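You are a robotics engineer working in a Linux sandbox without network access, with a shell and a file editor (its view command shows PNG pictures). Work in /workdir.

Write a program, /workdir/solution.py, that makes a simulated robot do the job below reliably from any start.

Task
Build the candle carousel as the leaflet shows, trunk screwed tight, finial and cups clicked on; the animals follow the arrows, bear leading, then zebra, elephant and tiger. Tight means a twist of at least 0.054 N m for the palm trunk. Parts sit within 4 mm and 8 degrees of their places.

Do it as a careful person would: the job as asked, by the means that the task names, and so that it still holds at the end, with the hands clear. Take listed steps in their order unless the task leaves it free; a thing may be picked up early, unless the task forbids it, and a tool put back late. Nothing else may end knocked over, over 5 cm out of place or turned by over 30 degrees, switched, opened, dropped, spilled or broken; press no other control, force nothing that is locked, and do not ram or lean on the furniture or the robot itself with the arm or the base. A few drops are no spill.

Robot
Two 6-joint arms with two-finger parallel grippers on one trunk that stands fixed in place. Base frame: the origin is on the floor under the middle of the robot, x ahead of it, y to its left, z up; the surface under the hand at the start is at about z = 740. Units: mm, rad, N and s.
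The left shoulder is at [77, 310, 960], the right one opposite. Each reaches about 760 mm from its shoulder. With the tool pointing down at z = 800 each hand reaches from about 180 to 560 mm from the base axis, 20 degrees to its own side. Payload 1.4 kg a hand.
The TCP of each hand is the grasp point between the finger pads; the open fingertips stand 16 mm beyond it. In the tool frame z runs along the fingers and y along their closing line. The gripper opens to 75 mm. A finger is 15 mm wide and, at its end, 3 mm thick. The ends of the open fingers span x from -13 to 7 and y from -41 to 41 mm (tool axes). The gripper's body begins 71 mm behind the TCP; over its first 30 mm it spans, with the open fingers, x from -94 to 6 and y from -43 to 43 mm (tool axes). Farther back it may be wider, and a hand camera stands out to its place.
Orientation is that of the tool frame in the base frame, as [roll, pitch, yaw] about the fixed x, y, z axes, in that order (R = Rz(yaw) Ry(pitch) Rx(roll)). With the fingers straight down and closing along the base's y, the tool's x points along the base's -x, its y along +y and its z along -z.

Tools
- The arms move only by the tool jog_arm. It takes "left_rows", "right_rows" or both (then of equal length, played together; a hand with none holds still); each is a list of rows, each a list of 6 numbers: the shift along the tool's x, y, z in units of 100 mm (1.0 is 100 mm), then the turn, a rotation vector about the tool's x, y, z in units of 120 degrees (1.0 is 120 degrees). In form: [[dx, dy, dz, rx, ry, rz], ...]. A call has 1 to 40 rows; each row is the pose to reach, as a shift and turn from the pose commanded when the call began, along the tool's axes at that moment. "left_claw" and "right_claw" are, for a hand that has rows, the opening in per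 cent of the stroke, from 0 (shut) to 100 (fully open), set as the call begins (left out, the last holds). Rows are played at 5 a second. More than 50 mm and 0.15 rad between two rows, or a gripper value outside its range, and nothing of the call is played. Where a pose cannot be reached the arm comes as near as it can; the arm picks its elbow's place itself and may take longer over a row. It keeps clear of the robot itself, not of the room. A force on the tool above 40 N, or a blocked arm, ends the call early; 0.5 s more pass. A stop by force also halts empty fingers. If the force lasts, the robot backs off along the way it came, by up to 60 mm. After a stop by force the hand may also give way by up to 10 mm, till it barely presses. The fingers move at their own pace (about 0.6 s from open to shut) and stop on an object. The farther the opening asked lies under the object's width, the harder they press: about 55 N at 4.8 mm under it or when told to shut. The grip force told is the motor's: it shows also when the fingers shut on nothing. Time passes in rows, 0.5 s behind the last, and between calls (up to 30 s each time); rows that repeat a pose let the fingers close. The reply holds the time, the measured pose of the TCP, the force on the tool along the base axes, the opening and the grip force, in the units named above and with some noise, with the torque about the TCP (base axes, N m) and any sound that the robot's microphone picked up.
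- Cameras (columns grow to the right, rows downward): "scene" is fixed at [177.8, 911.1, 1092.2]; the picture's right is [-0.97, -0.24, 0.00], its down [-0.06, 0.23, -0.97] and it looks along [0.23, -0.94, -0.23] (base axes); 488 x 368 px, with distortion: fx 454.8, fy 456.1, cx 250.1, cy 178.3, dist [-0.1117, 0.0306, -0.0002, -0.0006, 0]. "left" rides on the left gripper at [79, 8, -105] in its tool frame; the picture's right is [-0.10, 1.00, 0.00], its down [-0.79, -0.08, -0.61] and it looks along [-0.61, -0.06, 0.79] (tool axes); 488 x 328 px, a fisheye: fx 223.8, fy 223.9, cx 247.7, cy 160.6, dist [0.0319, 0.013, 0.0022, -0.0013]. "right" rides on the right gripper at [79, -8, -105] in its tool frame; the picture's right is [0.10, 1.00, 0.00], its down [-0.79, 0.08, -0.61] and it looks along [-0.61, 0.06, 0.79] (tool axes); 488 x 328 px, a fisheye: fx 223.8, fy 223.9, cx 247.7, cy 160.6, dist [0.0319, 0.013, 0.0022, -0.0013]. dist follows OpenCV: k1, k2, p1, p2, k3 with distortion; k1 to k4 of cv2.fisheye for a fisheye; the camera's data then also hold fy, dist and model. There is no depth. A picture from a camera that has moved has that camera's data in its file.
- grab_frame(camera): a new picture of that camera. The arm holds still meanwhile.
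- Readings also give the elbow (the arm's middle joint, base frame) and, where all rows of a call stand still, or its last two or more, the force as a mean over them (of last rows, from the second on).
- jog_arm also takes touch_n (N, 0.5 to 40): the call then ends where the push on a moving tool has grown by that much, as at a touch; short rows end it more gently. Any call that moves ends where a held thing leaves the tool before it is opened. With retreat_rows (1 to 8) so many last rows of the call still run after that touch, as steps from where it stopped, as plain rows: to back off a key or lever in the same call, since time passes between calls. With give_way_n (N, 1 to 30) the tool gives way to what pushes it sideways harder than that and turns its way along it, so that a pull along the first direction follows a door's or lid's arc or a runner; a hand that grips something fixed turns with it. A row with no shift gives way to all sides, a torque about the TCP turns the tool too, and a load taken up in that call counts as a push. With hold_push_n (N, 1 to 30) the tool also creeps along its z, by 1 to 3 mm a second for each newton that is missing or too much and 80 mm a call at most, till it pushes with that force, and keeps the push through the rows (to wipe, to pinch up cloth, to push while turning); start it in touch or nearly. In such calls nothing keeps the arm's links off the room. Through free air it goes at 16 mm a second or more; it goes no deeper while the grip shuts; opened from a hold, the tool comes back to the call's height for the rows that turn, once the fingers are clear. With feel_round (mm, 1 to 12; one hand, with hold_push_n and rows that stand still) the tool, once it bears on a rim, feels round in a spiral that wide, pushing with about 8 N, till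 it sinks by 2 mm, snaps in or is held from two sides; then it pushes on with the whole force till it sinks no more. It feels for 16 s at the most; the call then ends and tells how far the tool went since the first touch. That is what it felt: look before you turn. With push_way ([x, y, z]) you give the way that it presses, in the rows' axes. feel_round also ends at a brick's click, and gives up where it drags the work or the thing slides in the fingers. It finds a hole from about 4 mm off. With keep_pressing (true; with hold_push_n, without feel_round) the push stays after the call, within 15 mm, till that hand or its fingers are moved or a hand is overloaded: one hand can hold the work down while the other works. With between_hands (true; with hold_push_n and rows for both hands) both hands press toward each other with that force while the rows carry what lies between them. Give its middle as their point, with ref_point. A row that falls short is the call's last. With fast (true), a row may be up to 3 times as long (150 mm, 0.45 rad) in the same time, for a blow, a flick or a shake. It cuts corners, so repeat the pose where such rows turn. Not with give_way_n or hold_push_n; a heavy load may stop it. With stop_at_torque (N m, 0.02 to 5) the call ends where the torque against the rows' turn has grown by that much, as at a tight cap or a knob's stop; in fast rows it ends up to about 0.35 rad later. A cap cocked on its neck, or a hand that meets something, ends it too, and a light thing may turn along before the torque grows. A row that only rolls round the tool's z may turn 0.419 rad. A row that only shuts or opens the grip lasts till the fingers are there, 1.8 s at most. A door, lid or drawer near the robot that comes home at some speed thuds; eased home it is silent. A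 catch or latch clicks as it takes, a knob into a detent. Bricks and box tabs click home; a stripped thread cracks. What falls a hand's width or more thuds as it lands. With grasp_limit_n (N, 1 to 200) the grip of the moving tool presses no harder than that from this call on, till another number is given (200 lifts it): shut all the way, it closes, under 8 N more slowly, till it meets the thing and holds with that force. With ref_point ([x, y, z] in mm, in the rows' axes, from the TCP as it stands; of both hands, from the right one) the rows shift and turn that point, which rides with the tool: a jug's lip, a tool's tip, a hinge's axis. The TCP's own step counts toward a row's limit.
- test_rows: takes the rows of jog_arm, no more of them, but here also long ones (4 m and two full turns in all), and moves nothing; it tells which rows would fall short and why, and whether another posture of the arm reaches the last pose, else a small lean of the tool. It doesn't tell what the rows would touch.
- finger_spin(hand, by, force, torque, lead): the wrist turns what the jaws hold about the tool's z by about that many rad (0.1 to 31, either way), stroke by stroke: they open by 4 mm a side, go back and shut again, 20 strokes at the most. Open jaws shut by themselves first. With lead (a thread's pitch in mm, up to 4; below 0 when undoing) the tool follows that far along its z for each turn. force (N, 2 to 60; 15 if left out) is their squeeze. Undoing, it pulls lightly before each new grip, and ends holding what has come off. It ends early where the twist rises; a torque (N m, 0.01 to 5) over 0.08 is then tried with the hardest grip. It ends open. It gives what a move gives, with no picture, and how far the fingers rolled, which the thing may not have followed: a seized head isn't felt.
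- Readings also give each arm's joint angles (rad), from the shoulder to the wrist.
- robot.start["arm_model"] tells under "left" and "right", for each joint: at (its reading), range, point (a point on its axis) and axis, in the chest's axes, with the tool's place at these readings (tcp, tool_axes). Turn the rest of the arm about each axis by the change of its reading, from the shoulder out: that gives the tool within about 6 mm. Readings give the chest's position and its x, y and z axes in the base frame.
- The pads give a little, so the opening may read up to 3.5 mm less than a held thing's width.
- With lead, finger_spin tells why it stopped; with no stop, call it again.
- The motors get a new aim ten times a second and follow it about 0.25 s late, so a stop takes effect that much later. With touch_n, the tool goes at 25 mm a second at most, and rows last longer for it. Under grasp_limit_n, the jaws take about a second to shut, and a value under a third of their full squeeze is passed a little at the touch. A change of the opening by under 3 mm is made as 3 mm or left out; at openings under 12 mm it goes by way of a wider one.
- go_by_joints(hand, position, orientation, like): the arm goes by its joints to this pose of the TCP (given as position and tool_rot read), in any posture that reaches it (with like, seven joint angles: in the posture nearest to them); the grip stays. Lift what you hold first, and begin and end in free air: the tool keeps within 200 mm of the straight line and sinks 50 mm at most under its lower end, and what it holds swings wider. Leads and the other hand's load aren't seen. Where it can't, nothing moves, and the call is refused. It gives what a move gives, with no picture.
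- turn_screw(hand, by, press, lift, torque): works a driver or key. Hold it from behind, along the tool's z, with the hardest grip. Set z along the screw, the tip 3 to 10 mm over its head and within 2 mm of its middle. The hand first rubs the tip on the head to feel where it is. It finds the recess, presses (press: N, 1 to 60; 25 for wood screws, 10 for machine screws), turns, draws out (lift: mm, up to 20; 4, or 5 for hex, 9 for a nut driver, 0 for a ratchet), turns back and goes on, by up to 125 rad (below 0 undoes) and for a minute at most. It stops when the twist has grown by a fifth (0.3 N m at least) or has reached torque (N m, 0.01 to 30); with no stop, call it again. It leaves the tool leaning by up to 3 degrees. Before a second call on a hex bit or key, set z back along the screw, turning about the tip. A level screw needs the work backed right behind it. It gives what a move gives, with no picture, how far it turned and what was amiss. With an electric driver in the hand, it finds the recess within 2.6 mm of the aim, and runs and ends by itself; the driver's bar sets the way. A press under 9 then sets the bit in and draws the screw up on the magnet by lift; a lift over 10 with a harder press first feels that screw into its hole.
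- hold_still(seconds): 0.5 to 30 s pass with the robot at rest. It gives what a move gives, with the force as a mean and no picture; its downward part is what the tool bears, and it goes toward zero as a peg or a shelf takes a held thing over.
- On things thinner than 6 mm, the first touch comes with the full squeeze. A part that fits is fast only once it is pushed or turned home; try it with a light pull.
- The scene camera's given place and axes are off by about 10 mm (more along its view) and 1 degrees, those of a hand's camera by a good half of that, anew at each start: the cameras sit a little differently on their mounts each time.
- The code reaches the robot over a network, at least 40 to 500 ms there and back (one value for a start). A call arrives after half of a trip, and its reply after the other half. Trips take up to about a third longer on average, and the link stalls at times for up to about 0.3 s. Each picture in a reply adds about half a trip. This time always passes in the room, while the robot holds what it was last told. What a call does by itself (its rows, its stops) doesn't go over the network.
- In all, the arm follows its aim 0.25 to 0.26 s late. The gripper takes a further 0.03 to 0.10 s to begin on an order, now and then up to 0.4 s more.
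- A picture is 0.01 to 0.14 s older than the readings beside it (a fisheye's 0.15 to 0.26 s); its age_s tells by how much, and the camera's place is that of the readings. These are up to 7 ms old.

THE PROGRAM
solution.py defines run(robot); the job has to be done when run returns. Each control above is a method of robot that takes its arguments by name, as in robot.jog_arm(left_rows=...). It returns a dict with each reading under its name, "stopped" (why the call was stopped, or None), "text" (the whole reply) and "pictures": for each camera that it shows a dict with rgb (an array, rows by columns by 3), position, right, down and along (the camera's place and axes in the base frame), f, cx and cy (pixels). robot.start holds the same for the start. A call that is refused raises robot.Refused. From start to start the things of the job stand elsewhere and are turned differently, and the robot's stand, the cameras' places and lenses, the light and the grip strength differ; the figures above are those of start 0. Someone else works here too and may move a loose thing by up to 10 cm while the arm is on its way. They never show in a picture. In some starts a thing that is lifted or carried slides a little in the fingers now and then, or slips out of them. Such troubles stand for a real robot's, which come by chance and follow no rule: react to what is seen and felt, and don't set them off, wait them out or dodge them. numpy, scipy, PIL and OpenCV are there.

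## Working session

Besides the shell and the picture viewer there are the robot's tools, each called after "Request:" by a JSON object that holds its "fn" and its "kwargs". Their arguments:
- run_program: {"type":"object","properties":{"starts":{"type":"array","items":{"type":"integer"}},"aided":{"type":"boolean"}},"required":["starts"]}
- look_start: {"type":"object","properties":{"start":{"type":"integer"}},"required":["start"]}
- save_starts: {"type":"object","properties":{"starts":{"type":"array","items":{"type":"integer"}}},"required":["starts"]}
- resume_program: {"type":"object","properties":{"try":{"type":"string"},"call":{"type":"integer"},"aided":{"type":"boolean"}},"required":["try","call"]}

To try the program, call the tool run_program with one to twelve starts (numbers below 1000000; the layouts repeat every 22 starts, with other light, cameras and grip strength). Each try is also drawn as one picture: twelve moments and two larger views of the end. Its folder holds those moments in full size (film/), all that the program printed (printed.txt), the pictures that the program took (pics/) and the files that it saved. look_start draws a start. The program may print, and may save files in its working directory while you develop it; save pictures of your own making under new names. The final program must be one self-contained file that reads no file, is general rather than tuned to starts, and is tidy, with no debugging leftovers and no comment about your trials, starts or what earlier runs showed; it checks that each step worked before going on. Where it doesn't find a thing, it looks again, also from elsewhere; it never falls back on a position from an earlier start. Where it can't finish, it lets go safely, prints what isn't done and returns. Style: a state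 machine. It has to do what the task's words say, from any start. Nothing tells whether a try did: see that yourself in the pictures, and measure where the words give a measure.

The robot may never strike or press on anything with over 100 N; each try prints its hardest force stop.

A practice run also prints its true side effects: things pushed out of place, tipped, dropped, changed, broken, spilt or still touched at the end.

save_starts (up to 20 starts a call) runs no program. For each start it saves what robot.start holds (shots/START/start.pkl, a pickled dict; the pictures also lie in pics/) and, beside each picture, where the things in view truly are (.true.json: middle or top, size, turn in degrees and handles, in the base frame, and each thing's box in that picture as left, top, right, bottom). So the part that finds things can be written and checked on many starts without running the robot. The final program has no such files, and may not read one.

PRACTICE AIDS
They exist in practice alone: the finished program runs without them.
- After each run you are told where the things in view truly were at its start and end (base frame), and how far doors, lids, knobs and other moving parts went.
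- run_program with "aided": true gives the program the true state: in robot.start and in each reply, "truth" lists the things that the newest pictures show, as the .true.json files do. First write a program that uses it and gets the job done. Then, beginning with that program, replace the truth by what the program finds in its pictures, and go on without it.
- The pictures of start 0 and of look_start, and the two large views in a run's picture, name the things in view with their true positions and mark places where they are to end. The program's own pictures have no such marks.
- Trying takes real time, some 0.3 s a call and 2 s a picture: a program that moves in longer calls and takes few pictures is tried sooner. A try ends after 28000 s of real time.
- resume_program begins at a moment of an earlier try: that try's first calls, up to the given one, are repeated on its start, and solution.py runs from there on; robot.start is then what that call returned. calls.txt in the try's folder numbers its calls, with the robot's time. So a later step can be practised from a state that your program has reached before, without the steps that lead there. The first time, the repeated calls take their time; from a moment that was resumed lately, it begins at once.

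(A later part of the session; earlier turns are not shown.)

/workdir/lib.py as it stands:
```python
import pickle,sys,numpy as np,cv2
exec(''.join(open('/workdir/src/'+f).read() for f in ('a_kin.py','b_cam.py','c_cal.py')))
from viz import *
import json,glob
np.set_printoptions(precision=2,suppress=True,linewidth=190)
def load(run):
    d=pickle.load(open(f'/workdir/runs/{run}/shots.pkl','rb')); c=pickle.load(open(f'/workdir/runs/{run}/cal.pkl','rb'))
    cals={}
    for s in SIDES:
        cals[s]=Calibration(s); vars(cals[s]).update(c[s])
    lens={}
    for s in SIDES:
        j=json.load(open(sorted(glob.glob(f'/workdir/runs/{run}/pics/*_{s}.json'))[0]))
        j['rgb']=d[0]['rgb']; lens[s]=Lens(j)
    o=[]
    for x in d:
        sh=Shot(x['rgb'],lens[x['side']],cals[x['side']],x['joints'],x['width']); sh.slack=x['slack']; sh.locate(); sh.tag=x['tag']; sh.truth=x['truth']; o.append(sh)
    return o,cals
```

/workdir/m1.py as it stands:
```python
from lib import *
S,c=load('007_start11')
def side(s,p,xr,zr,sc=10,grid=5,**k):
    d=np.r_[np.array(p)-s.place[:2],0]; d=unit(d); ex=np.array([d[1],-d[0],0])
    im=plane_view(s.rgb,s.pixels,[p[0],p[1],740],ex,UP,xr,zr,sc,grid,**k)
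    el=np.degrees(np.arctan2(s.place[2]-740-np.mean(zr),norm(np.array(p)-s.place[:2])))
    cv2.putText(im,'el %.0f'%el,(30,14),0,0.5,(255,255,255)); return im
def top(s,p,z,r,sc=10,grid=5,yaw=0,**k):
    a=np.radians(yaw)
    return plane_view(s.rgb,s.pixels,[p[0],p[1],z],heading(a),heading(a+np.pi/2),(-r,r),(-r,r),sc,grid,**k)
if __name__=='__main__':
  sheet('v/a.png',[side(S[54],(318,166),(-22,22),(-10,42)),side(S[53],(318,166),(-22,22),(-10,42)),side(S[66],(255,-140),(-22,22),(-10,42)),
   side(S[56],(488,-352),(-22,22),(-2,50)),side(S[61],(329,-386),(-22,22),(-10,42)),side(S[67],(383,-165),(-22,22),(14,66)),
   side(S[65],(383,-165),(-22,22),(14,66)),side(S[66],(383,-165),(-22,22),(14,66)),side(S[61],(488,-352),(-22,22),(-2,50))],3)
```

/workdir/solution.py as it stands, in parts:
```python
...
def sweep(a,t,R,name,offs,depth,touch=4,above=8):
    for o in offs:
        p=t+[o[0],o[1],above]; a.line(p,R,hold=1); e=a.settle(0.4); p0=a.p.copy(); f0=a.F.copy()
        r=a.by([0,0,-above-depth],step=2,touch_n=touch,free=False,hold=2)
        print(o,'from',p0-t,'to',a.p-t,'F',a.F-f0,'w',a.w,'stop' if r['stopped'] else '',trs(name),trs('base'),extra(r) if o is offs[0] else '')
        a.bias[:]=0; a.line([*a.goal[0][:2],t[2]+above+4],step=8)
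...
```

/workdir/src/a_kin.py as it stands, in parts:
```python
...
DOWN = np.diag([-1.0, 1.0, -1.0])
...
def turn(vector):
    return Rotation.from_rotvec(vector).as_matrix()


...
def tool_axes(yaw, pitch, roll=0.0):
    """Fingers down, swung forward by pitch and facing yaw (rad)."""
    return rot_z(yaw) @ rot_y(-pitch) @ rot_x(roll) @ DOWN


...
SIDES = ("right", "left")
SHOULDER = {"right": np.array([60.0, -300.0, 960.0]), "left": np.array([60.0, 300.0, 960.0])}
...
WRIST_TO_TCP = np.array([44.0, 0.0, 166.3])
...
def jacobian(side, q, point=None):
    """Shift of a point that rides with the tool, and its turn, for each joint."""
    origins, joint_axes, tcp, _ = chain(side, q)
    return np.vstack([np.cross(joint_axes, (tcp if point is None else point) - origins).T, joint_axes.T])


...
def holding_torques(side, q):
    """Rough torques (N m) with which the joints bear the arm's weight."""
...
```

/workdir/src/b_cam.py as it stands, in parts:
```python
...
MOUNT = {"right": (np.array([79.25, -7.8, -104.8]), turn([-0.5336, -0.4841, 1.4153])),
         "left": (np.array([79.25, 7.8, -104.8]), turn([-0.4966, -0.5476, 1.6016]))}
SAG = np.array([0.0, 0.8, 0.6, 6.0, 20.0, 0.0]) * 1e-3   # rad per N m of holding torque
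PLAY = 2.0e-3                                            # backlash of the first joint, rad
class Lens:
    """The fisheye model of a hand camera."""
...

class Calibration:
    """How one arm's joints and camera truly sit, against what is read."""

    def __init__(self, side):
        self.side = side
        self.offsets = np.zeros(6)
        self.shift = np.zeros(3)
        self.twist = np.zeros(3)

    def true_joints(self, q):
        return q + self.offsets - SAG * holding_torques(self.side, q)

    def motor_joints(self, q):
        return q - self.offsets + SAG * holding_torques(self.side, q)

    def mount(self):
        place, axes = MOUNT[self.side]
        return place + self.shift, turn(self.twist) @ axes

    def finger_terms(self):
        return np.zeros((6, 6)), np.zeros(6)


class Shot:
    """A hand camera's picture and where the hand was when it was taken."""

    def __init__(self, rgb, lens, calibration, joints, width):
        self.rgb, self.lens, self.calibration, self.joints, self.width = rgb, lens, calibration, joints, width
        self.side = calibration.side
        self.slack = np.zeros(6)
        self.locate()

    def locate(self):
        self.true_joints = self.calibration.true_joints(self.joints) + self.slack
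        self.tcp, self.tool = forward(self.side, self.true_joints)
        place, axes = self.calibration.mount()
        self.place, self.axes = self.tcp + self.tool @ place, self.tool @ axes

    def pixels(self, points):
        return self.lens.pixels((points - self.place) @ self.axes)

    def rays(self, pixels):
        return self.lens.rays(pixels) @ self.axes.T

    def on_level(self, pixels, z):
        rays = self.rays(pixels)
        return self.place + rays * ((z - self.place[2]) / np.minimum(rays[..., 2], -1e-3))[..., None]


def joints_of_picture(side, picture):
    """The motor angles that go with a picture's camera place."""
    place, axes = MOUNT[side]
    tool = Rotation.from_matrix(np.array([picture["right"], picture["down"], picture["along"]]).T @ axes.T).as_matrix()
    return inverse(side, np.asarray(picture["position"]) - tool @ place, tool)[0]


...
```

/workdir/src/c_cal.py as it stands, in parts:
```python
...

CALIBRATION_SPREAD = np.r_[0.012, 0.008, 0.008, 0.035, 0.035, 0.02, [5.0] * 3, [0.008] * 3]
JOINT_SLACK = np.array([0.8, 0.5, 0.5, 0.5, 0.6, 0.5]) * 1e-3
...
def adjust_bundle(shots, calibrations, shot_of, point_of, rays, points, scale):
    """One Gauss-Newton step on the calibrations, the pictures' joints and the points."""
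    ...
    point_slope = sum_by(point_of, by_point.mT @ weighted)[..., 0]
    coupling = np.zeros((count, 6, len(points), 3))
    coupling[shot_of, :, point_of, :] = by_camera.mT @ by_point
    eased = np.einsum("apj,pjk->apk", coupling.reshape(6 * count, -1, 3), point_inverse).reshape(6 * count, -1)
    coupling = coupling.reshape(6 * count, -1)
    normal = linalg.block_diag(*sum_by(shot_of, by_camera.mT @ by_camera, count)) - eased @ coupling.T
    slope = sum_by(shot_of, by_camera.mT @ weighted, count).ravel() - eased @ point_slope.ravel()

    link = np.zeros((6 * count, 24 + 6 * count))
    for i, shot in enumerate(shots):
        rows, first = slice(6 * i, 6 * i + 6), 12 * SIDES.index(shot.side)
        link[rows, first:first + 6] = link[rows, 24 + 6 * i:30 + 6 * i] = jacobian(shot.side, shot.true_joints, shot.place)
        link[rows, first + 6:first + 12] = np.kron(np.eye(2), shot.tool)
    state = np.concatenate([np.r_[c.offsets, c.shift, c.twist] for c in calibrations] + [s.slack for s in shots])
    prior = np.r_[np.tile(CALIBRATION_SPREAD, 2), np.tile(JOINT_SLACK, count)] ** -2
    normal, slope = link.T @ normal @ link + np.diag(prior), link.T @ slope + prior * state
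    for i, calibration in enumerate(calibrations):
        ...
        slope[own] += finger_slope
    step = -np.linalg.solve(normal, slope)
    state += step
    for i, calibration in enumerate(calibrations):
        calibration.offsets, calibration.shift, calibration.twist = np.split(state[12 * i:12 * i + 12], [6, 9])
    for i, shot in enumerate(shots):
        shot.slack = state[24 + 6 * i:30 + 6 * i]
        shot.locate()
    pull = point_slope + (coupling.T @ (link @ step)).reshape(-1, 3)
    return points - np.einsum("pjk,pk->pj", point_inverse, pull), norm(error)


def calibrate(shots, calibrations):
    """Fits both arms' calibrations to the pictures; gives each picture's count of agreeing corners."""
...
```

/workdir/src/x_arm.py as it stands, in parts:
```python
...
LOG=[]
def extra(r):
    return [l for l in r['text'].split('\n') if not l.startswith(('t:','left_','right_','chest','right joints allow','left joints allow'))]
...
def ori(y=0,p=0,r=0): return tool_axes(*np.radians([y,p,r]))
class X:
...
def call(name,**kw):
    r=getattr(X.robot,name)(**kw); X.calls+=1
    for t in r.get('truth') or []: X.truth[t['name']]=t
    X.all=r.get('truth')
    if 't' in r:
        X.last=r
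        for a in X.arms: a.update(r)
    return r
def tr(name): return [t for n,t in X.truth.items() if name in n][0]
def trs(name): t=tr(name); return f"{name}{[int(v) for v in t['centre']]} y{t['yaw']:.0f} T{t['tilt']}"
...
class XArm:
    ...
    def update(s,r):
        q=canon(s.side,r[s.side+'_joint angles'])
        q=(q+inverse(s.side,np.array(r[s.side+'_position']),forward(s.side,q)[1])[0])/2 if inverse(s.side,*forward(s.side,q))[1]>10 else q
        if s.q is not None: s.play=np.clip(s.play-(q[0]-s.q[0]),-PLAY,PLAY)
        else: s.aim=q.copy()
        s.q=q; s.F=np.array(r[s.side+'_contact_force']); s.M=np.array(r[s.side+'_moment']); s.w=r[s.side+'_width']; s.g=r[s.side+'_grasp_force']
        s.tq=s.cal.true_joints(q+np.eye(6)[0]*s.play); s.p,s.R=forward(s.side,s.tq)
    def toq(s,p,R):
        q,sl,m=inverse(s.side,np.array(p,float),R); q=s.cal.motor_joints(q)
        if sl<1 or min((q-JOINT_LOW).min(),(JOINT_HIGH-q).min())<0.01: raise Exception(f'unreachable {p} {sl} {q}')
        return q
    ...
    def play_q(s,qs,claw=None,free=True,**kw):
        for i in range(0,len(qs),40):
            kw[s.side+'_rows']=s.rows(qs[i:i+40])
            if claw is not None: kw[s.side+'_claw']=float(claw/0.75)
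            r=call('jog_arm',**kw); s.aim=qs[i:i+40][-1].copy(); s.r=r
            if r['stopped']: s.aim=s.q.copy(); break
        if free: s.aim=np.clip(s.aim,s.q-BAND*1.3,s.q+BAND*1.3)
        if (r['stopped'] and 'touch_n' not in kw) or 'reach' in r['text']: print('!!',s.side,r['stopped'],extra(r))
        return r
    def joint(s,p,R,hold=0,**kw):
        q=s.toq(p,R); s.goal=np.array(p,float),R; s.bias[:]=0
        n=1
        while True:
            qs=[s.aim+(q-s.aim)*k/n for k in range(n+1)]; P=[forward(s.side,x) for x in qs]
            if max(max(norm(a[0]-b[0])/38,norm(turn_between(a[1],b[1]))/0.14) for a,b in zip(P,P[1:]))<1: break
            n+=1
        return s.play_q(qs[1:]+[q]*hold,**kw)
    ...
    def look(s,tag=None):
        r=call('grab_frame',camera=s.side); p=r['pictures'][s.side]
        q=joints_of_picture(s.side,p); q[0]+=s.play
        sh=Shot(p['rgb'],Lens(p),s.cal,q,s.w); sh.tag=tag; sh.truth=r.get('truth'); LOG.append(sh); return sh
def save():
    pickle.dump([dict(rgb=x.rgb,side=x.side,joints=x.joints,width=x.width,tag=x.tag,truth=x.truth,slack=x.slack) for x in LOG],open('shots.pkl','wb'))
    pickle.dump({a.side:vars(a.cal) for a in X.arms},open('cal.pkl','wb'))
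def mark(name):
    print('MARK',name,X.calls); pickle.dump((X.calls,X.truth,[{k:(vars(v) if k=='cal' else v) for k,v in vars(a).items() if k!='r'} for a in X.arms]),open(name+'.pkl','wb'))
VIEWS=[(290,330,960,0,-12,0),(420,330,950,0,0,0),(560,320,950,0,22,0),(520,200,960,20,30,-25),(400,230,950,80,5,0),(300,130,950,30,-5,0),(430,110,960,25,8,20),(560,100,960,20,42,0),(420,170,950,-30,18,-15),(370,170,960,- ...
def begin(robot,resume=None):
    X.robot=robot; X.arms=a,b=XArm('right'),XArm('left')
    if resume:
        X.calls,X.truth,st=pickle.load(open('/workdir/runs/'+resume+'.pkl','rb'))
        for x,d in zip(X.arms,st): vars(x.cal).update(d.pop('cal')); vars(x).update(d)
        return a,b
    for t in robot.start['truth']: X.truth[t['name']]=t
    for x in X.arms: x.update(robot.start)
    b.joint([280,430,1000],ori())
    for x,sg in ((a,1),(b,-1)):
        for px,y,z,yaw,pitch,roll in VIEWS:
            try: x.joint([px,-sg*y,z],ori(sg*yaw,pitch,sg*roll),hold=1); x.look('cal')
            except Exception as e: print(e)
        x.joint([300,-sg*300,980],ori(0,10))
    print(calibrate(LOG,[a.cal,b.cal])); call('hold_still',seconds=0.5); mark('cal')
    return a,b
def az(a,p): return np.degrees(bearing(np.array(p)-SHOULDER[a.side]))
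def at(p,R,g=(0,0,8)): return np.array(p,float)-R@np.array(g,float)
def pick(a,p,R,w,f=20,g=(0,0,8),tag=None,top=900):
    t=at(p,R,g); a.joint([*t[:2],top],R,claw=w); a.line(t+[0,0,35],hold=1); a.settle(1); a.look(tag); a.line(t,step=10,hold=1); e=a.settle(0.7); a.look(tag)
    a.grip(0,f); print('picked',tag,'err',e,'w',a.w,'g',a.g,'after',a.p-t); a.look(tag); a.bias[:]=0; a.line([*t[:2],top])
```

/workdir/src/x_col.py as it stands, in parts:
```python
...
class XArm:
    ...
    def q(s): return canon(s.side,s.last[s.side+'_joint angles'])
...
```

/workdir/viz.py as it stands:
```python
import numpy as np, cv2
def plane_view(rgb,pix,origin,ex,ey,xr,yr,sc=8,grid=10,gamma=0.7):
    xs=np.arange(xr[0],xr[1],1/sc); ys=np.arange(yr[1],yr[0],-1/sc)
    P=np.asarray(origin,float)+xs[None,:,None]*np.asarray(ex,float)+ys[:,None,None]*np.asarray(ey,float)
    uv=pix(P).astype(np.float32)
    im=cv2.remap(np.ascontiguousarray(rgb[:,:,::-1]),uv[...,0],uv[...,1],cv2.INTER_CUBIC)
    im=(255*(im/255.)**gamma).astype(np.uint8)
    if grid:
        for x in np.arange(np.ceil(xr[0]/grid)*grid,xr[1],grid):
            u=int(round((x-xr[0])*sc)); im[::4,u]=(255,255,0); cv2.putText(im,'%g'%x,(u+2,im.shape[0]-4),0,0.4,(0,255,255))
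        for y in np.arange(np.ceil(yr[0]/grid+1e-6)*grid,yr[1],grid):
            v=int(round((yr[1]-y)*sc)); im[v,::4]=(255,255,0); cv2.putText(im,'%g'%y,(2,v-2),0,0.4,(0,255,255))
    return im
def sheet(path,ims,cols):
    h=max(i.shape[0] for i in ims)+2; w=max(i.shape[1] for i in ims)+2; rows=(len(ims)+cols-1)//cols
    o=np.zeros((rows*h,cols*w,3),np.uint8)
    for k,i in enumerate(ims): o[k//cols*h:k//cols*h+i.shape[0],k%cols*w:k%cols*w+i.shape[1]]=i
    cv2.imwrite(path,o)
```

View /workdir/v/a.png

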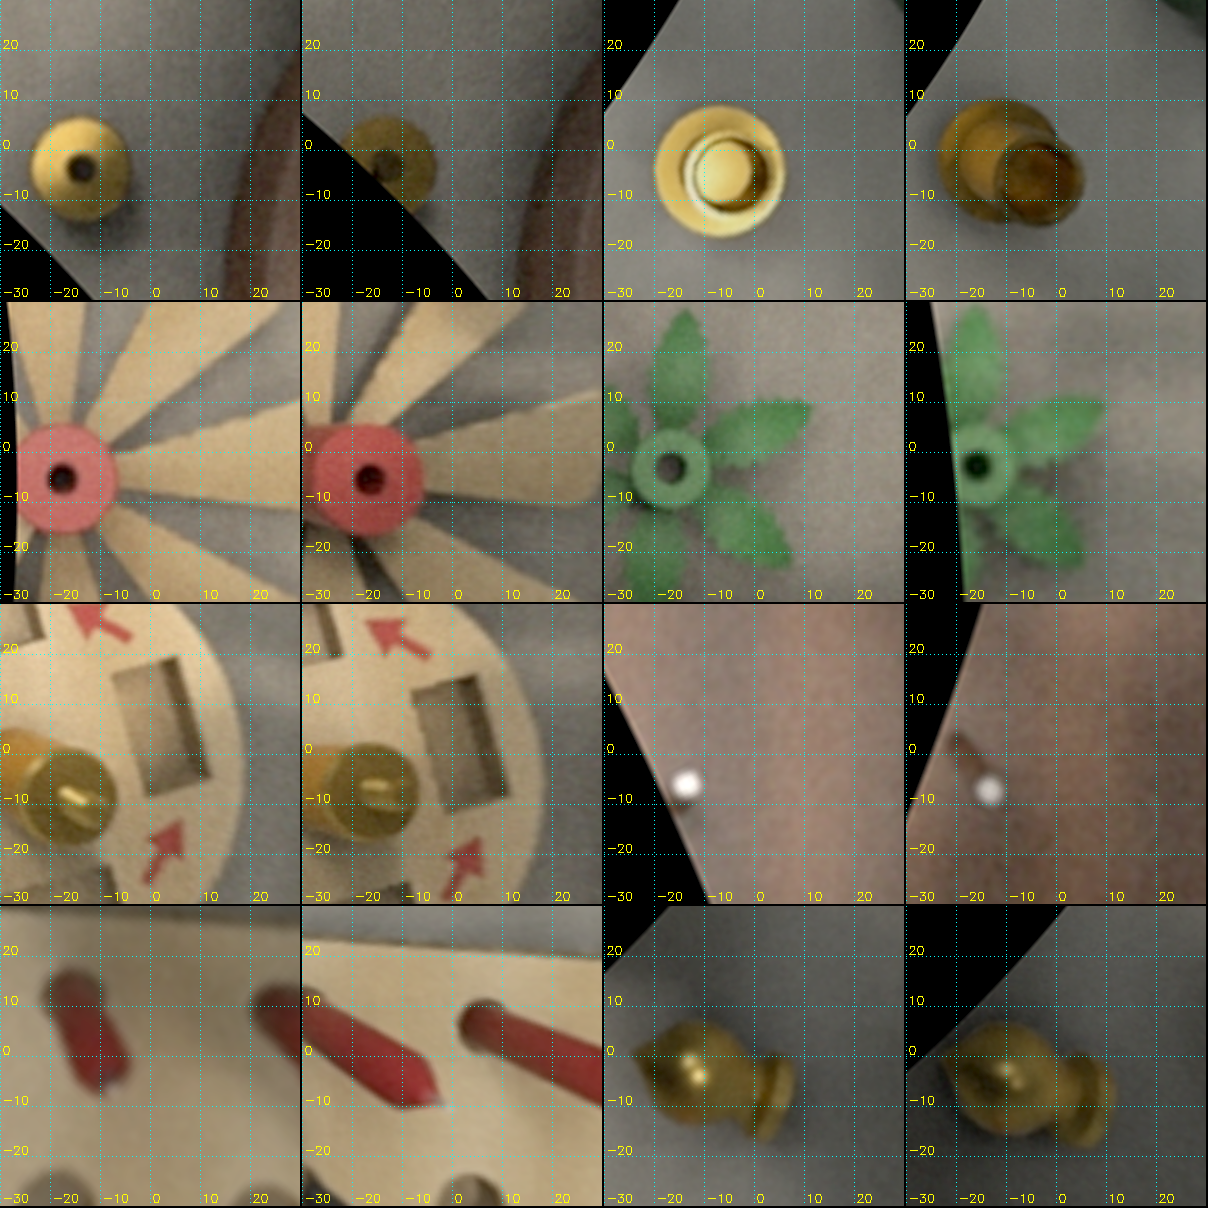

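```bash
cd /workdir && sed -n 1,200p cal0.py | grep -n "def load" -A16; cat src/x_col.py | sed -n 1,80p | tail -40
```

```text
4:def load(run,src='cam'):
5-    L=pickle.load(open(run+'/log.pkl','rb')); cal={s:Calibration(s) for s in SIDES}; shots=[]; play={s:0 for s in SIDES}; lastq={}
6-    for r in L:
7-        if 'cmd' in r:
8-            s=r['cmd'][0]; q0=canon(s,r[s+'_joint angles'])[0]
9-            play[s]=np.clip(play[s]-(q0-lastq.get(s,q0)),-PLAY,PLAY); lastq[s]=q0
10-        elif r['tag']=='cal':
11-            s=list(r['pictures'])[0]; p=r['pictures'][s]
12-            q=joints_of_picture(s,p) if src=='cam' else canon(s,r['reading'][s+'_joint angles'])
13-            q[0]+=play[s]
14-            shots.append(Shot(p['rgb'],Lens(p),cal[s],q,75)); shots[-1].truth=r.get('truth')
15-    return shots,cal,L
16-def gripmask(ims):
17-    g=np.array([cv2.GaussianBlur(i,(0,0),1).max(2) for i in ims]); m=(np.percentile(g,85,axis=0)<70).astype(np.uint8)
18-    return (cv2.dilate(m,np.ones((9,9)))==0).astype(np.uint8)
19-def features(shot,mask):
20-    sift=cv2.SIFT_create(contrastThreshold=0.015,enable_precise_upscale=True)
        LOG.append(r)
        return r
def save(): pickle.dump(LOG,open('log.pkl','wb'))
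VIEWS=[(290,330,960,0,-15,0),(420,330,950,0,0,0),(560,320,950,0,22,0),(520,200,960,20,30,-25),(400,230,950,80,5,0),(330,250,960,100,10,20),(300,130,960,30,-15,0),(430,110,960,25,5,20),(560,100,960,20,42,0),(440,150,970,-30,15,-15),(370,170,960,-70,5,10),(330,270,1000,0,30,25),(300,20,1000,35,25,-20),(400,0,980,60,35,0)]
def run(robot):
    A={s:XArm(robot,s) for s in SIDES}
    A['left'].go([280,430,1000],ori())
    for side,sg in (('right',1),('left',-1)):
        a=A[side]
        for x,y,z,yaw,pitch,roll in VIEWS:
            if a.go([x,-sg*y,z],ori(sg*yaw,pitch,sg*roll),hold=2): a.look(tag='cal')
        for k in range(3):
            a.last=dict(robot.hold_still(seconds=0.5),cmd=a.last['cmd']); a.look(tag='still')
        a.go([300,-sg*300,980],ori())
        for claw in (0,30,60,100):
            a.go(a.p,claw=claw,hold=5); a.look(tag='claw')
    a,b=A['right'],A['left']
    b.go([330,120,1000],ori(-75,45),hold=2)
    for claw in (0,100):
      for yaw,pitch,roll in ((0,0,0),(90,0,0),(45,0,0),(60,60,0)):
        if a.go([400,-130,960],ori(yaw,pitch,roll),claw=claw,hold=2): a.look('left',tag='grip')
    b.go([280,430,1000],ori())
    rng=np.random.default_rng(1)
    for k in range(8):
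        p0=np.array([430,-150,900])+rng.uniform(-30,30,3); R=ori(22,20)
        a.go(p0,R,hold=1,tag=('it',p0))
        for i in range(5): a.go(a.p+p0-a.pose()[0],hold=1,tag=('it',p0))
    for k in range(10):
        p0=np.array([430,-150,900])+rng.uniform(-30,30,3); R=ori(22,20)
        a.go(p0,R,hold=1,tag=('pre',p0)); q0=inverse('right',p0,R)[0]
        rows=[]
        for i,amp in enumerate(np.linspace(1,0,11)):
            p,Rr=forward('right',q0+(-1)**i*amp*np.array([8,22,-22,22,10,10])*1e-3*(1+k%2))
            rows+=a.rows(p,Rr,step=1000,rstep=10)
        a.last=robot.jog_arm(right_rows=rows); a.last['cmd']=('right',a.p,a.R); a.last['mtag']=('dith',p0); LOG.append(a.last)
    for k in range(3):
        p0=np.array([430,-150,900])+rng.uniform(-30,30,3); R=ori(22,20)
        for i in range(4):
            a.go(p0+[0,0,25],R,hold=1,step=5); a.go(p0,hold=1,step=5,tag=('rep',p0)); a.go(p0-[0,0,5],hold=1,step=2.5,tag=('rep2',p0-[0,0,5]))
    save()
```

```bash
cd /workdir && python3 - <<'EOF'
s=open('src/b_cam.py').read()
a=s.index('class Calibration:'); b=s.index('class Shot:')
s=s[:a]+'''class Calibration:
    """How one arm's joints, camera and shoulder truly sit, against what is read.

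    Its values: six joint offsets, the camera's shift and twist on its mount, and
    the TCP's error in the middle of the arm's range.
    """

    def __init__(self, side):
        self.side = side
        self.values = np.zeros(15)
        middle = inverse(side, SHOULDER[side] + [260, 0, 0], DOWN)[0]
        self.lever = jacobian(side, middle)[:3]

    def stand(self):
        return self.values[12:] - self.lever @ self.values[:6]

    def true_joints(self, q):
        return q + self.values[:6] - SAG * holding_torques(self.side, q)

    def motor_joints(self, q):
        return q - self.values[:6] + SAG * holding_torques(self.side, q)

    def forward(self, true_joints):
        position, axes = forward(self.side, true_joints)
        return position + self.stand(), axes

    def inverse(self, position, axes):
        return inverse(self.side, position - self.stand(), axes)

    def mount(self):
        place, axes = MOUNT[self.side]
        return place + self.values[6:9], turn(self.values[9:12]) @ axes

    def finger_terms(self):
        return np.zeros((6, 6)), np.zeros(6)


'''+s[b:]
s=s.replace("self.tcp, self.tool = forward(self.side, self.true_joints)","self.tcp, self.tool = self.calibration.forward(self.true_joints)")
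open('src/b_cam.py','w').write(s)
s=open('src/c_cal.py').read()
s=s.replace("[5.0] * 3, [0.008] * 3]","[5.0] * 3, [0.008] * 3, [3.0] * 3]")
a=s.index('    link = np.zeros((6 * count, 24'); b=s.index('    pull = point_slope')
s=s[:a]+'''    link = np.zeros((6 * count, 30 + 6 * count))
    for i, shot in enumerate(shots):
        by_joint = jacobian(shot.side, shot.true_joints, shot.place - shot.calibration.stand())
        by_value = np.hstack([by_joint, np.kron(np.eye(2), shot.tool), np.eye(6, 3)])
        by_value[:3, :6] -= shot.calibration.lever
        first = 15 * SIDES.index(shot.side)
        link[6 * i:6 * i + 6, first:first + 15] = by_value
        link[6 * i:6 * i + 6, 30 + 6 * i:36 + 6 * i] = by_joint
    state = np.concatenate([c.values for c in calibrations] + [s.slack for s in shots])
    prior = np.r_[np.tile(CALIBRATION_SPREAD, 2), np.tile(JOINT_SLACK, count)] ** -2
    normal, slope = link.T @ normal @ link + np.diag(prior), link.T @ slope + prior * state
    for i, calibration in enumerate(calibrations):
        own = slice(15 * i + 6, 15 * i + 12)
        finger_normal, finger_slope = calibration.finger_terms()
        normal[own, own] += finger_normal
        slope[own] += finger_slope
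    step = -np.linalg.solve(normal, slope)
    adjust_bundle.cov = np.linalg.inv(normal)  # DEBUG
    state += step
    for i, calibration in enumerate(calibrations):
        calibration.values = state[15 * i:15 * i + 15]
    for i, shot in enumerate(shots):
        shot.slack = state[30 + 6 * i:36 + 6 * i]
        shot.locate()
'''+s[b:]
open('src/c_cal.py','w').write(s)
s=open('lib.py').read()
s=s.replace("cals[s]=Calibration(s); vars(cals[s]).update(c[s])","cals[s]=Calibration(s); cals[s].values=c[s].get('values',np.zeros(15))")
s+='''
SC=np.r_[[1e3]*6,1,1,1,[1e3]*3,1,1,1]
def load_old(run):
    L=pickle.load(open('/workdir/runs/'+run+'/log.pkl','rb')); cal={s:Calibration(s) for s in SIDES}; shots=[]; play={s:0 for s in SIDES}; lastq={}
    for r in L:
        if 'cmd' in r:
            s=r['cmd'][0]; q0=(1 if s=='right' else -1)*r[s+'_joint angles'][0]; w=r[s+'_width']
            play[s]=np.clip(play[s]-(q0-lastq.get(s,q0)),-PLAY,PLAY); lastq[s]=q0
        elif r['tag'] in('cal','claw'):
            s=list(r['pictures'])[0]; p=r['pictures'][s]; q=joints_of_picture(s,p); q[0]+=play[s]
            shots.append(Shot(p['rgb'],Lens(p),cal[s],q,w)); shots[-1].truth=r.get('truth'); shots[-1].tag=r['tag']
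    return shots,cal
'''
open('lib.py','w').write(s)
EOF
cat > m4.py <<'EOF'
from lib import *
for run,sel in (('007_start11',26),('007_start11',68),('006_start11',0),('006_start4',0),('006_start17',0)):
    if sel: S,c=load(run); S=S[:sel]
    else: S,c=load_old(run); S=[s for s in S if s.tag=='cal']
    for s in S: s.slack=np.zeros(6); s.locate()
    n=calibrate(S,[c['right'],c['left']]); sd=np.sqrt(np.diag(adjust_bundle.cov))
    print(run,len(S),n.sum(),'slack',np.std([s.slack for s in S],0)*1e3)
    for i,s in enumerate(SIDES): print('  ',(c[s].values*SC).round(1),c[s].stand().round(1))
    print('  sd',(sd[:15]*SC).round(1))
    pickle.dump({s:c[s].values for s in SIDES},open(f'runs/{run}/cal{sel}.pkl','wb'))
EOF
python3 m4.py
```

```text
007_start11 26 4559 slack [0.7  0.24 0.28 0.24 0.37 0.15]
   [ 2.7 -6.8 -7.8 76.7 -8.4  7.5 -1.6 -1.3 -2.6 -6.8 -1.5 -0.6 -0.5  0.6 -1. ] [15.9  1.6 -7.7]
   [ 2.2  0.4 -5.7 20.1 -4.5 -2.6 -1.  -8.5  4.4  8.6 -7.3  2.9  0.5 -0.6  1. ] [ 3.9 -0.5 -0.9]
  sd [5.5 1.8 4.2 4.5 0.7 7.3 0.3 0.9 0.3 0.7 0.6 7.3 2.7 2.2 2.1]
007_start11 68 9962 slack [0.74 0.3  0.34 0.27 0.4  0.15]
   [ 4.2 -9.8  1.7 68.6 -8.1  6.9 -1.4 -1.3 -1.5 -7.  -0.6 -0.6 -0.6  0.2 -1.2] [16.3  0.8 -6.2]
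   [ 1.6  2.5 -4.7 17.9 -4.6 -2.2 -0.8 -8.7  5.1  8.6 -6.5  3.   0.6 -0.2  1.2] [3.7 0.  0. ]
  sd [5.3 0.8 0.9 0.7 0.5 7.3 0.2 0.9 0.2 0.5 0.4 7.3 2.6 2.1 2.1]
006_start11 22 3318 slack [0.73 0.19 0.22 0.18 0.32 0.14]
   [ 2.8 -6.2 -5.1 74.4 -8.5  7.  -1.3 -1.2 -2.9 -6.5 -1.8 -0.6 -0.4  0.4 -1.3] [16.1  1.4 -7.1]
   [ 1.1  1.5 -1.4 15.6 -5.2 -1.6 -0.9 -8.4  4.5  7.5 -7.   2.8  0.4 -0.4  1.3] [3.8 0.1 0.6]
  sd [5.5 2.  4.6 5.  0.8 7.3 0.3 0.9 0.4 0.8 0.7 7.3 2.7 2.2 2.2]
006_start4 22 3621 slack [0.59 0.24 0.27 0.2  0.29 0.11]
   [  2.7   8.5  -7.5 -13.9 -12.9  14.9  -7.9   3.9   4.1  -9.8  -5.4  -3.4  -0.7   0.1   1.4] [-6.   2.3  2.5]
   [  3.8   6.3  -4.2  16.  -23.2 -13.3  -3.6   5.9  -6.6  -9.7 -11.9   0.2   0.7  -0.1  -1.4] [ 3.4  2.1 -1.4]
  sd [5.5 2.3 5.  5.5 0.8 7.3 0.4 0.9 0.5 0.7 0.7 7.3 2.7 2.2 2.2]
006_start17 22 3584 slack [0.66 0.28 0.27 0.19 0.37 0.15]
   [  5.4   2.7  -4.9   0.2 -42.9  -7.3  -5.6   1.3   2.5   5.8  -3.8   1.   -1.    0.4   1. ] [-2.2  5.8  0.6]
   [  4.    4.3 -13.6 -31.1 -29.9 -38.6  -2.6   0.3  -1.    0.9  -5.2   5.9   1.   -0.4  -1. ] [-10.    1.9  -1.4]
  sd [5.5 2.2 5.2 5.7 0.8 7.3 0.4 0.9 0.5 0.8 0.7 7.3 2.7 2.2 2.2]
```

```bash
cd /workdir && python3 - <<'EOF'
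s=open('src/x_arm.py').read()
s=s.replace("s.p,s.R=forward(s.side,s.tq)","s.p,s.R=s.cal.forward(s.tq)")
s=s.replace("q,sl,m=inverse(s.side,np.array(p,float),R)","q,sl,m=s.cal.inverse(np.array(p,float),R)")
s=s.replace("""            if r['stopped']: s.aim=s.q.copy(); break
""","""            if 'out of reach' in r['text']: s.aim=s.q.copy(); raise Exception(str(extra(r)))
            if r['stopped']: s.aim=s.q.copy(); break
""")
s=s.replace("open(name+'.pkl','wb'))","open('m_'+name+'.pkl','wb'))").replace("open('/workdir/runs/'+resume+'.pkl','rb')","open('/workdir/runs/'+resume.replace('/','/m_')+'.pkl','rb')")
s=s.replace("(400,0,980,60,35,0)]","(400,0,980,60,35,0),(330,230,1100,10,5,0),(470,260,1090,0,35,0)]")
s=s.replace("    print(calibrate(LOG,[a.cal,b.cal]));","    print(calibrate(LOG,[a.cal,b.cal]),a.cal.values*np.r_[[1e3]*6,1,1,1,[1e3]*3,1,1,1],b.cal.values*np.r_[[1e3]*6,1,1,1,[1e3]*3,1,1,1],sep='\\n');")
open('src/x_arm.py','w').write(s)
EOF
cat > mk.sh <<'EOF'
#!/bin/bash
cd /workdir; cat src/a_kin.py src/b_cam.py src/c_cal.py src/x_arm.py src/$1.py > solution.py; python3 -m py_compile solution.py && echo built
EOF
chmod +x mk.sh
cat > src/x_e4.py <<'EOF'
def run(robot):
  a,b=begin(robot)
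  try:
    out=[]
    a.joint([300,-200,900],ori(20,10),hold=1)
    for y in (-420,-300,-150,0):
      for yaw,pitch in ((0,0),(0,20),(0,40),(90,0),(-70,0),(0,-20),(60,20)):
        for z in (750,790,830):
            yy=az(a,[250,y,0])+yaw; R=ori(yy,pitch); ps=[[x,y,z] for x in np.arange(340,140,-5.)]
            p0,R0=forward('right',a.aim); rows=[[float(v) for v in np.r_[R0.T@(np.array(p)-p0)/100,Rotation.from_matrix(R0.T@R).as_rotvec()/np.radians(120)]] for p in ps]
            try: r=call('test_rows',right_rows=rows); out.append((y,yy,pitch,z,r['text']))
            except Exception as e: print(e)
    pickle.dump(out,open('body.pkl','wb')); print(out[0],out[8],{k:v for k,v in r.items() if k!='text'},sep='\n')
    for d in ([0,0,0],[3,0,0],[60,40,0]):
        t0=X.last['t']; p,R=forward('right',a.aim); p=p+d
        r=call('go_by_joints',hand='right',position=[float(v) for v in p],orientation=[float(v) for v in Rotation.from_matrix(R).as_euler('xyz')],like=X.last['right_joint angles'])
        a.aim=inverse('right',p,R)[0]; print('gbj',r['t']-t0,np.array(r['right_position'])-p,(a.q-a.aim)*1e3,extra(r))
    c=np.array(tr('base')['centre']); p=np.array(tr('collar')['centre'])
    R=ori(az(a,p),10); pick(a,p+[0,0,3],R,45,tag='collar'); print(trs('collar')); mark('collar')
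    R=ori(az(a,c),10); t=at([c[0],c[1],811],R); a.joint(t+[0,0,40],R); a.look('collar'); print(trs('collar'),a.p+a.R@[0,0,8])
    sweep(a,t,R,'collar',[(x,0) for x in range(-4,5)]+[(0,y) for y in range(-4,5)],12)
  finally: save()
EOF
./mk.sh x_e4
```

```text
built
```

Request:
{"fn": "run_program", "kwargs": {"starts": [10], "aided": true}}

```text
start 10: the program crashed; ended at 119 s after 161 calls; force stops 0; side effects: carousel collar is still touched; picture: runs/008_start10/film.png
truly, at the start (base frame, mm): carousel base middle [433.0, -115.0, 770.0], turned -90.0 degrees; brass collar middle [355.0, -245.0, 748.0], turned 118.0 degrees; carousel turntable middle [556.0, -384.0, 761.0], turned 95.0 degrees; wooden tiger middle [368.0, 178.0, 758.0], turned 9.0 degrees; wooden elephant middle [629.0, 183.0, 760.0], turned 52.0 degrees; wooden zebra middle [260.0, -157.0, 763.0], turned 68.0 degrees; wooden bear middle [292.0, -47.0, 758.0], turned -60.0 degrees; palm crown middle [284.0, -294.0, 751.0], turned 97.0 degrees; carousel fan middle [407.0, -352.0, 754.0], turned 95.0 degrees; thin red candle middle [318.0, 106.0, 779.0], turned 84.0 degrees; thin red candle middle [368.0, 101.0, 779.0], turned 84.0 degrees; thin red candle middle [417.0, 96.0, 779.0], turned 84.0 degrees; thin red candle middle [467.0, 91.0, 779.0], turned 84.0 degrees; palm trunk middle [517.0, 36.0, 813.0], turned 84.0 degrees; brass finial middle [492.0, 175.0, 750.0], turned 9.0 degrees; candle cup middle [603.0, 105.0, 755.0], turned -146.0 degrees
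truly, at the end (base frame, mm): carousel base middle [433.0, -115.0, 770.0], turned -90.0 degrees; brass collar middle [430.0, -118.0, 851.0], turned 136.0 degrees; carousel turntable middle [556.0, -384.0, 761.0], turned 95.0 degrees; wooden tiger middle [368.0, 178.0, 758.0], turned 9.0 degrees; wooden elephant middle [629.0, 183.0, 760.0], turned 52.0 degrees; wooden zebra middle [260.0, -157.0, 763.0], turned 68.0 degrees; wooden bear middle [292.0, -47.0, 758.0], turned -60.0 degrees; palm crown middle [284.0, -294.0, 751.0], turned 97.0 degrees; carousel fan middle [407.0, -352.0, 754.0], turned 95.0 degrees; thin red candle middle [318.0, 106.0, 779.0], turned 84.0 degrees; thin red candle middle [368.0, 101.0, 779.0], turned 84.0 degrees; thin red candle middle [417.0, 96.0, 779.0], turned 84.0 degrees; thin red candle middle [467.0, 91.0, 779.0], turned 84.0 degrees; palm trunk middle [517.0, 36.0, 813.0], turned 84.0 degrees; brass finial middle [492.0, 175.0, 750.0], turned 9.0 degrees; candle cup middle [603.0, 105.0, 755.0], turned -146.0 degrees
wooden elephant', 'centre': [629.0, 183.0, 760.0], 'size': [40.0, 16.0, 41.0], 'yaw': 52.0, 'tilt': 0, 'foot_top_z': [740.0, 781.0]}, {'name': 'wooden zebra', 'centre': [260.0, -157.0, 763.0], 'size': [40.0, 16.0, 46.0], 'yaw': 68.0, 'tilt': 0, 'foot_top_z': [740.0, 786.0]}, {'name': 'wooden bear', 'centre': [292.0, -47.0, 758.0], 'size': [39.0, 16.0, 36.0], 'yaw': -60.0, 'tilt': 0, 'foot_top_z': [740.0, 776.0]}, {'name': 'palm crown', 'centre': [284.0, -294.0, 751.0], 'size': [72.0, 62.0, 22.0], 'yaw': 97.0, 'tilt': 0, 'foot_top_z': [740.0, 762.0]}, {'name': 'carousel fan', 'centre': [407.0, -352.0, 754.0], 'size': [132.0, 132.0, 28.0], 'yaw': 95.0, 'tilt': 0, 'foot_top_z': [740.0, 768.0]}, {'name': 'thin red candle',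 'centre': [318.0, 106.0, 779.0], 'size': [13.0, 13.0, 62.0], 'yaw': 84.0, 'tilt': 0, 'foot_top_z': [748.0, 810.0]}, {'name': 'thin red candle', 'centre': [368.0, 101.0, 779.0], 'size': [13.0, 13.0, 62.0], 'yaw': 84.0, 'tilt': 0, 'foot_top_z': [748.0, 810.0]}, {'name': 'thin red candle', 'centre': [417.0, 96.0, 779.0], 'size': [13.0, 13.0, 62.0], 'yaw': 84.0, 'tilt': 0, 'foot_top_z': [748.0, 810.0]}, {'name': 'thin red candle', 'centre': [467.0, 91.0, 779.0], 'size': [13.0, 13.0, 62.0], 'yaw': 84.0, 'tilt': 0, 'foot_top_z': [748.0, 810.0]}, {'name': 'palm trunk', 'centre': [517.0, 36.0, 813.0], 'size': [18.0, 18.0, 130.0], 'yaw': 84.0, 'tilt': 0, 'foot_top_z': [748.0, 878.0]}, {'name': 'brass finial', 'centre': [492.0, 175.0, 750.0], 'size': [21.0, 21.0, 26.0], 'yaw': 9.0, 'tilt': 85, 'foot_top_z': [736.0, 764.0]}, {'name': 'candle cup', 'centre': [603.0, 105.0, 755.0], 'size': [28.0, 28.0, 30.0], 'yaw': -146.0, 'tilt': 0, 'foot_top_z': [740.0, 770.0]}], 'pictures': {}}
gbj 18.0 [-0.4 -0.1  2.1] [-3.5 -5.  -3.2  7.3  4.7 -0.9] []
gbj 1.0 [-3.  -1.2 -1.1] [-2.6 -1.1  5.3  7.   3.8 -2.7] []
gbj 1.0 [-0.1 -0.6  1.3] [ -4.8 -10.8   8.   -6.7   6.1   1.6] []
picked collar err [ 0.3 -0.1 -1. ] w 17.8 g 16.3 after [ 1.7  1.4 -1.1]
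collar[348, -246, 886] y121 T1
MARK collar 159
collar[430, -118, 851] y136 T0 [ 433.2 -115.5  851.9]
Traceback (most recent call last):
  File "solution.py", line 507, in run
    sweep(a,t,R,'collar',[(x,0) for x in range(-4,5)]+[(0,y) for y in range(-4,5)],12)
    ^^^^^
NameError: name 'sweep' is not defined
```

```bash
cd /workdir && head -c 2500 runs/008_start10/printed.txt; echo; python3 - <<'EOF'
import pickle,re
o=pickle.load(open('runs/008_start10/body.pkl','rb'))
print(o[1][4]);print(o[7][4])
EOF
tail -22 runs/008_start10/calls.txt | cut -c1-260
```

```text
unreachable [330, -230, 1100] 40.591540907607 [ 0.2  0.2 -0.5  0.2 -0.  -0.1]
unreachable [330, 230, 1100] 40.591540907607 [-0.2  0.2 -0.5  0.2  0.   0.1]
[ 52  91 161 181 112  83 126 254 139 185 230 168 244 240 153 254 312 376  89  75 120 232 237 110 303 253 263 421]
[  2.1   2.5  -3.7  42.2   3.6 -31.4  -8.4  10.5   5.2  -0.3   0.1   1.9  -0.2  -0.1   1.3]
[ 0.3 -3.2 -0.7 19.6 -4.2 -1.6  4.3  2.7 -4.3 -3.3 -0.9 -0.5  0.2  0.1 -1.3]
MARK cal 60
(-420, np.float64(-32.27564431457763), 0, 750, "right hand would fall short: row 21, 22, 23, 24, 25, 26, 27, 28, 29, 30, 31, 32, 33, 34, 35, 36, 37, 38, 39, 40 (row 21: the arm would meet the robot's body; short by 7.0 mm and 0.0 rad; no clear posture reaches the last pose from here; it does with the tool turned by [0.279, 0.436, 0.0] rad about the base axes)")
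(-420, np.float64(-32.27564431457763), 40, 830, "right hand would fall short: row 11, 12, 13, 14, 15, 16, 17, 18, 19, 20, 21, 22, 23, 24, 25, 26, 27, 28, 29, 30, 31, 32, 33, 34, 35, 36, 37, 38, 39, 40 (row 11: the arm would meet the robot's body; short by 8.0 mm and 0.0 rad; no clear posture reaches the last pose from here)")
{'stopped': None, 'right hand would fall short': "row 26, 27, 28, 29, 30, 31, 32, 33, 34, 35, 36, 37, 38, 39, 40 (row 26: the arm would meet the robot's body; short by 3.0 mm and 0.0 rad; no clear posture reaches the last pose from here)", 'truth': [{'name': 'carousel base', 'centre': [433.0, -115.0, 770.0], 'size': [196.0, 196.0, 60.0], 'yaw': -90.0, 'tilt': 0, 'foot_top_z': [740.0, 800.0]}, {'name': 'brass collar', 'centre': [355.0, -245.0, 748.0], 'size': [20.0, 20.0, 16.0], 'yaw': 118.0, 'tilt': 0, 'foot_top_z': [740.0, 756.0]}, {'name': 'carousel turntable', 'centre': [556.0, -384.0, 761.0], 'size': [108.0, 108.0, 43.0], 'yaw': 95.0, 'tilt': 0, 'foot_top_z': [740.0, 783.0]}, {'name': 'wooden tiger', 'centre': [368.0, 178.0, 758.0], 'size': [43.0, 16.0, 36.0], 'yaw': 9.0, 'tilt': 0, 'foot_top_z': [740.0, 776.0]}, {'name': 'wooden elephant', 'centre': [629.0, 183.0, 760.0], 'size': [40.0, 16.0, 41.0], 'yaw': 52.0, 'tilt': 0, 'foot_top_z': [740.0, 781.0]}, {'name': 'wooden zebra', 'centre': [260.0, -157.0, 763.0], 'size': [40.0, 16.0, 46.0], 'yaw': 68.0, 'tilt': 0, 'foot_top_z': [740.0, 786.0]}, {'name': 'wooden bear', 'centre': [292.0, -47.0, 758.0], 'size': [39.0, 16.0, 36.0], 'yaw': -60.0, 'tilt': 0, 'foot_top_z': [740.0, 776.0]}, {'name': 'palm crown', 'centre': [284.0, -294.0, 751.0], 'size': [72.0, 62.0, 22.0], 'yaw': 97.0, 'til
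right hand would fall short: row 34, 35, 36, 37, 38, 39, 40 (row 34: the arm would meet the robot's body; short by 4.0 mm and 0.0 rad; no clear posture reaches the last pose from here)
right hand would fall short: row 9, 10, 11, 12, 13, 14, 15, 16, 17, 18, 19, 20, 21, 22, 23, 24, 25, 26, 27, 28, 29, 30, 31, 32, 33, 34, 35, 36, 37, 38, 39, 40 (row 9: the arm would meet the robot's body; short by 7.0 mm and 0.0 rad; no clear posture reaches the last pose from here)
140 98.2 s test_rows
141 98.4 s test_rows
142 98.6 s test_rows
143 98.8 s test_rows
144 99.0 s test_rows
145 99.2 s test_rows
146 100.0 s go_by_joints
147 101.0 s go_by_joints
148 102.0 s go_by_joints
149 103.3 s jog_arm
150 105.5 s jog_arm
151 106.6 s jog_arm
152 106.8 s grab_frame
153 108.5 s jog_arm
154 109.7 s jog_arm
155 110.8 s jog_arm
156 111.0 s grab_frame
157 114.8 s jog_arm
158 114.9 s grab_frame
159 117.4 s jog_arm
160 119.1 s jog_arm
161 119.3 s grab_frame
```

```bash
cd /workdir && cat > m5.py <<'EOF'
from m1 import *
import re
o=pickle.load(open('runs/008_start10/body.pkl','rb'))
for y,yaw,pitch,z,t in o:
    m=re.search(r'\(row (\d+): ([^;]*); short by ([\d.]+)',t)
    if not m: print(y,int(yaw),pitch,z,'free'); continue
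    x=340-5*(int(m[1])-1); R=tool_axes(np.radians(yaw),np.radians(pitch)); p=np.array([x,y,z])
    if z==790 or y==-150: print(y,int(yaw),pitch,z,'x',x,m[2][-12:],'cam',(p+R@MOUNT['right'][0]).round(0),'wrist',(p-R@WRIST_TO_TCP).round(0))
S,c=load('008_start10')
def up(s,sc=1.5): return cv2.resize(np.ascontiguousarray(s.rgb[::-1,::-1,::-1]),None,fx=sc,fy=sc,interpolation=cv2.INTER_CUBIC)
sheet('v/a.png',[up(s) for s in S[-4:]],2)
EOF
python3 m5.py
```

```text
-420 -32 0 790 x 175 robot's body cam [ 104. -384.  895.] wrist [ 212. -443.  956.]
-420 -32 20 790 x 260 robot's body cam [ 163. -368.  861.] wrist [ 247. -412.  961.]
-420 -32 40 790 x 300 robot's body cam [ 188. -358.  819.] wrist [ 238. -381.  946.]
-420 57 0 790 x 215 robot's body cam [ 179. -491.  895.] wrist [ 238. -383.  956.]
-420 -102 0 790 x 225 robot's body cam [ 234. -341.  895.] wrist [ 216. -463.  956.]
-420 -32 -20 790 x 145 robot's body cam [ 108. -406.  916.] wrist [ 228. -472.  931.]
-420 27 20 790 x 210 robot's body cam [ 116. -478.  861.] wrist [ 196. -427.  961.]
-300 0 0 790 x 200 robot's body cam [ 121. -308.  895.] wrist [ 244. -300.  956.]
-300 0 20 790 x 275 robot's body cam [ 165. -308.  861.] wrist [ 259. -300.  961.]
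-300 0 40 790 x 315 robot's body cam [ 187. -308.  819.] wrist [ 242. -300.  946.]
-300 90 0 790 x 225 robot's body cam [ 233. -379.  895.] wrist [ 225. -256.  956.]
-300 -70 0 790 x 220 robot's body cam [ 186. -228.  895.] wrist [ 235. -341.  956.]
-300 0 -20 790 x 170 robot's body cam [ 131. -308.  916.] wrist [ 268. -300.  931.]
-300 60 20 790 x 225 robot's body cam [ 177. -399.  861.] wrist [ 217. -313.  961.]
-150 38 0 750 x 230 robot's body cam [ 173. -205.  855.] wrist [ 265. -123.  916.]
-150 38 0 790 x 200 robot's body cam [ 143. -205.  895.] wrist [ 235. -123.  956.]
-150 38 0 830 x 195 robot's body cam [ 138. -205.  935.] wrist [ 230. -123.  996.]
-150 38 20 750 x 265 robot's body cam [ 183. -224.  821.] wrist [ 253. -160.  921.]
-150 38 20 790 x 250 robot's body cam [ 168. -224.  861.] wrist [ 238. -160.  961.]
-150 38 20 830 x 205 robot's body cam [ 123. -224.  901.] wrist [ 193. -160. 1001.]
-150 38 40 750 x 280 robot's body cam [ 184. -235.  779.] wrist [ 223. -195.  906.]
-150 38 40 790 x 280 robot's body cam [ 184. -235.  819.] wrist [ 223. -195.  946.]
-150 38 40 830 x 280 robot's body cam [ 184. -235.  859.] wrist [ 223. -195.  986.]
-150 128 0 750 x 265 robot's body cam [ 320. -207.  855.] wrist [ 238. -115.  916.]
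-150 128 0 790 x 265 robot's body cam [ 320. -207.  895.] wrist [ 238. -115.  956.]
-150 128 0 830 x 225 robot's body cam [ 280. -207.  935.] wrist [ 198. -115.  996.]
-150 -31 0 750 x 240 robot's body cam [ 168. -115.  855.] wrist [ 277. -173.  916.]
-150 -31 0 790 x 195 robot's body cam [ 123. -115.  895.] wrist [ 232. -173.  956.]
-150 -31 0 830 x 190 robot's body cam [ 118. -115.  935.] wrist [ 227. -173.  996.]
-150 38 -20 750 x 185 robot's body cam [ 160. -180.  876.] wrist [262. -89. 891.]
-150 38 -20 790 x 190 robot's body cam [ 165. -180.  916.] wrist [267. -89. 931.]
-150 38 -20 830 x 195 robot's body cam [ 170. -180.  956.] wrist [272. -89. 971.]
-150 98 20 750 x 230 robot's body cam [ 254. -258.  821.] wrist [ 232. -165.  921.]
-150 98 20 790 x 225 robot's body cam [ 249. -258.  861.] wrist [ 227. -165.  961.]
-150 98 20 830 x 210 robot's body cam [ 234. -258.  901.] wrist [ 212. -165. 1001.]
0 57 0 790 x 215 robot's body cam [179. -71. 895.] wrist [239.  37. 956.]
0 57 20 790 x 225 robot's body cam [173. -97. 861.] wrist [217. -13. 961.]
0 57 40 790 x 245 robot's body cam [ 183. -112.  819.] wrist [206. -62. 946.]
0 147 0 790 x 270 robot's body cam [341. -36. 895.] wrist [233.  24. 956.]
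0 -12 0 790 x 180 robot's body cam [101.   9. 895.] wrist [223.  -9. 956.]
0 57 -20 790 x 340 he shoulder) cam [326. -37. 916.] wrist [393.  83. 931.]
0 117 20 790 x 235 robot's body cam [293. -94. 861.] wrist [242. -14. 961.]
```

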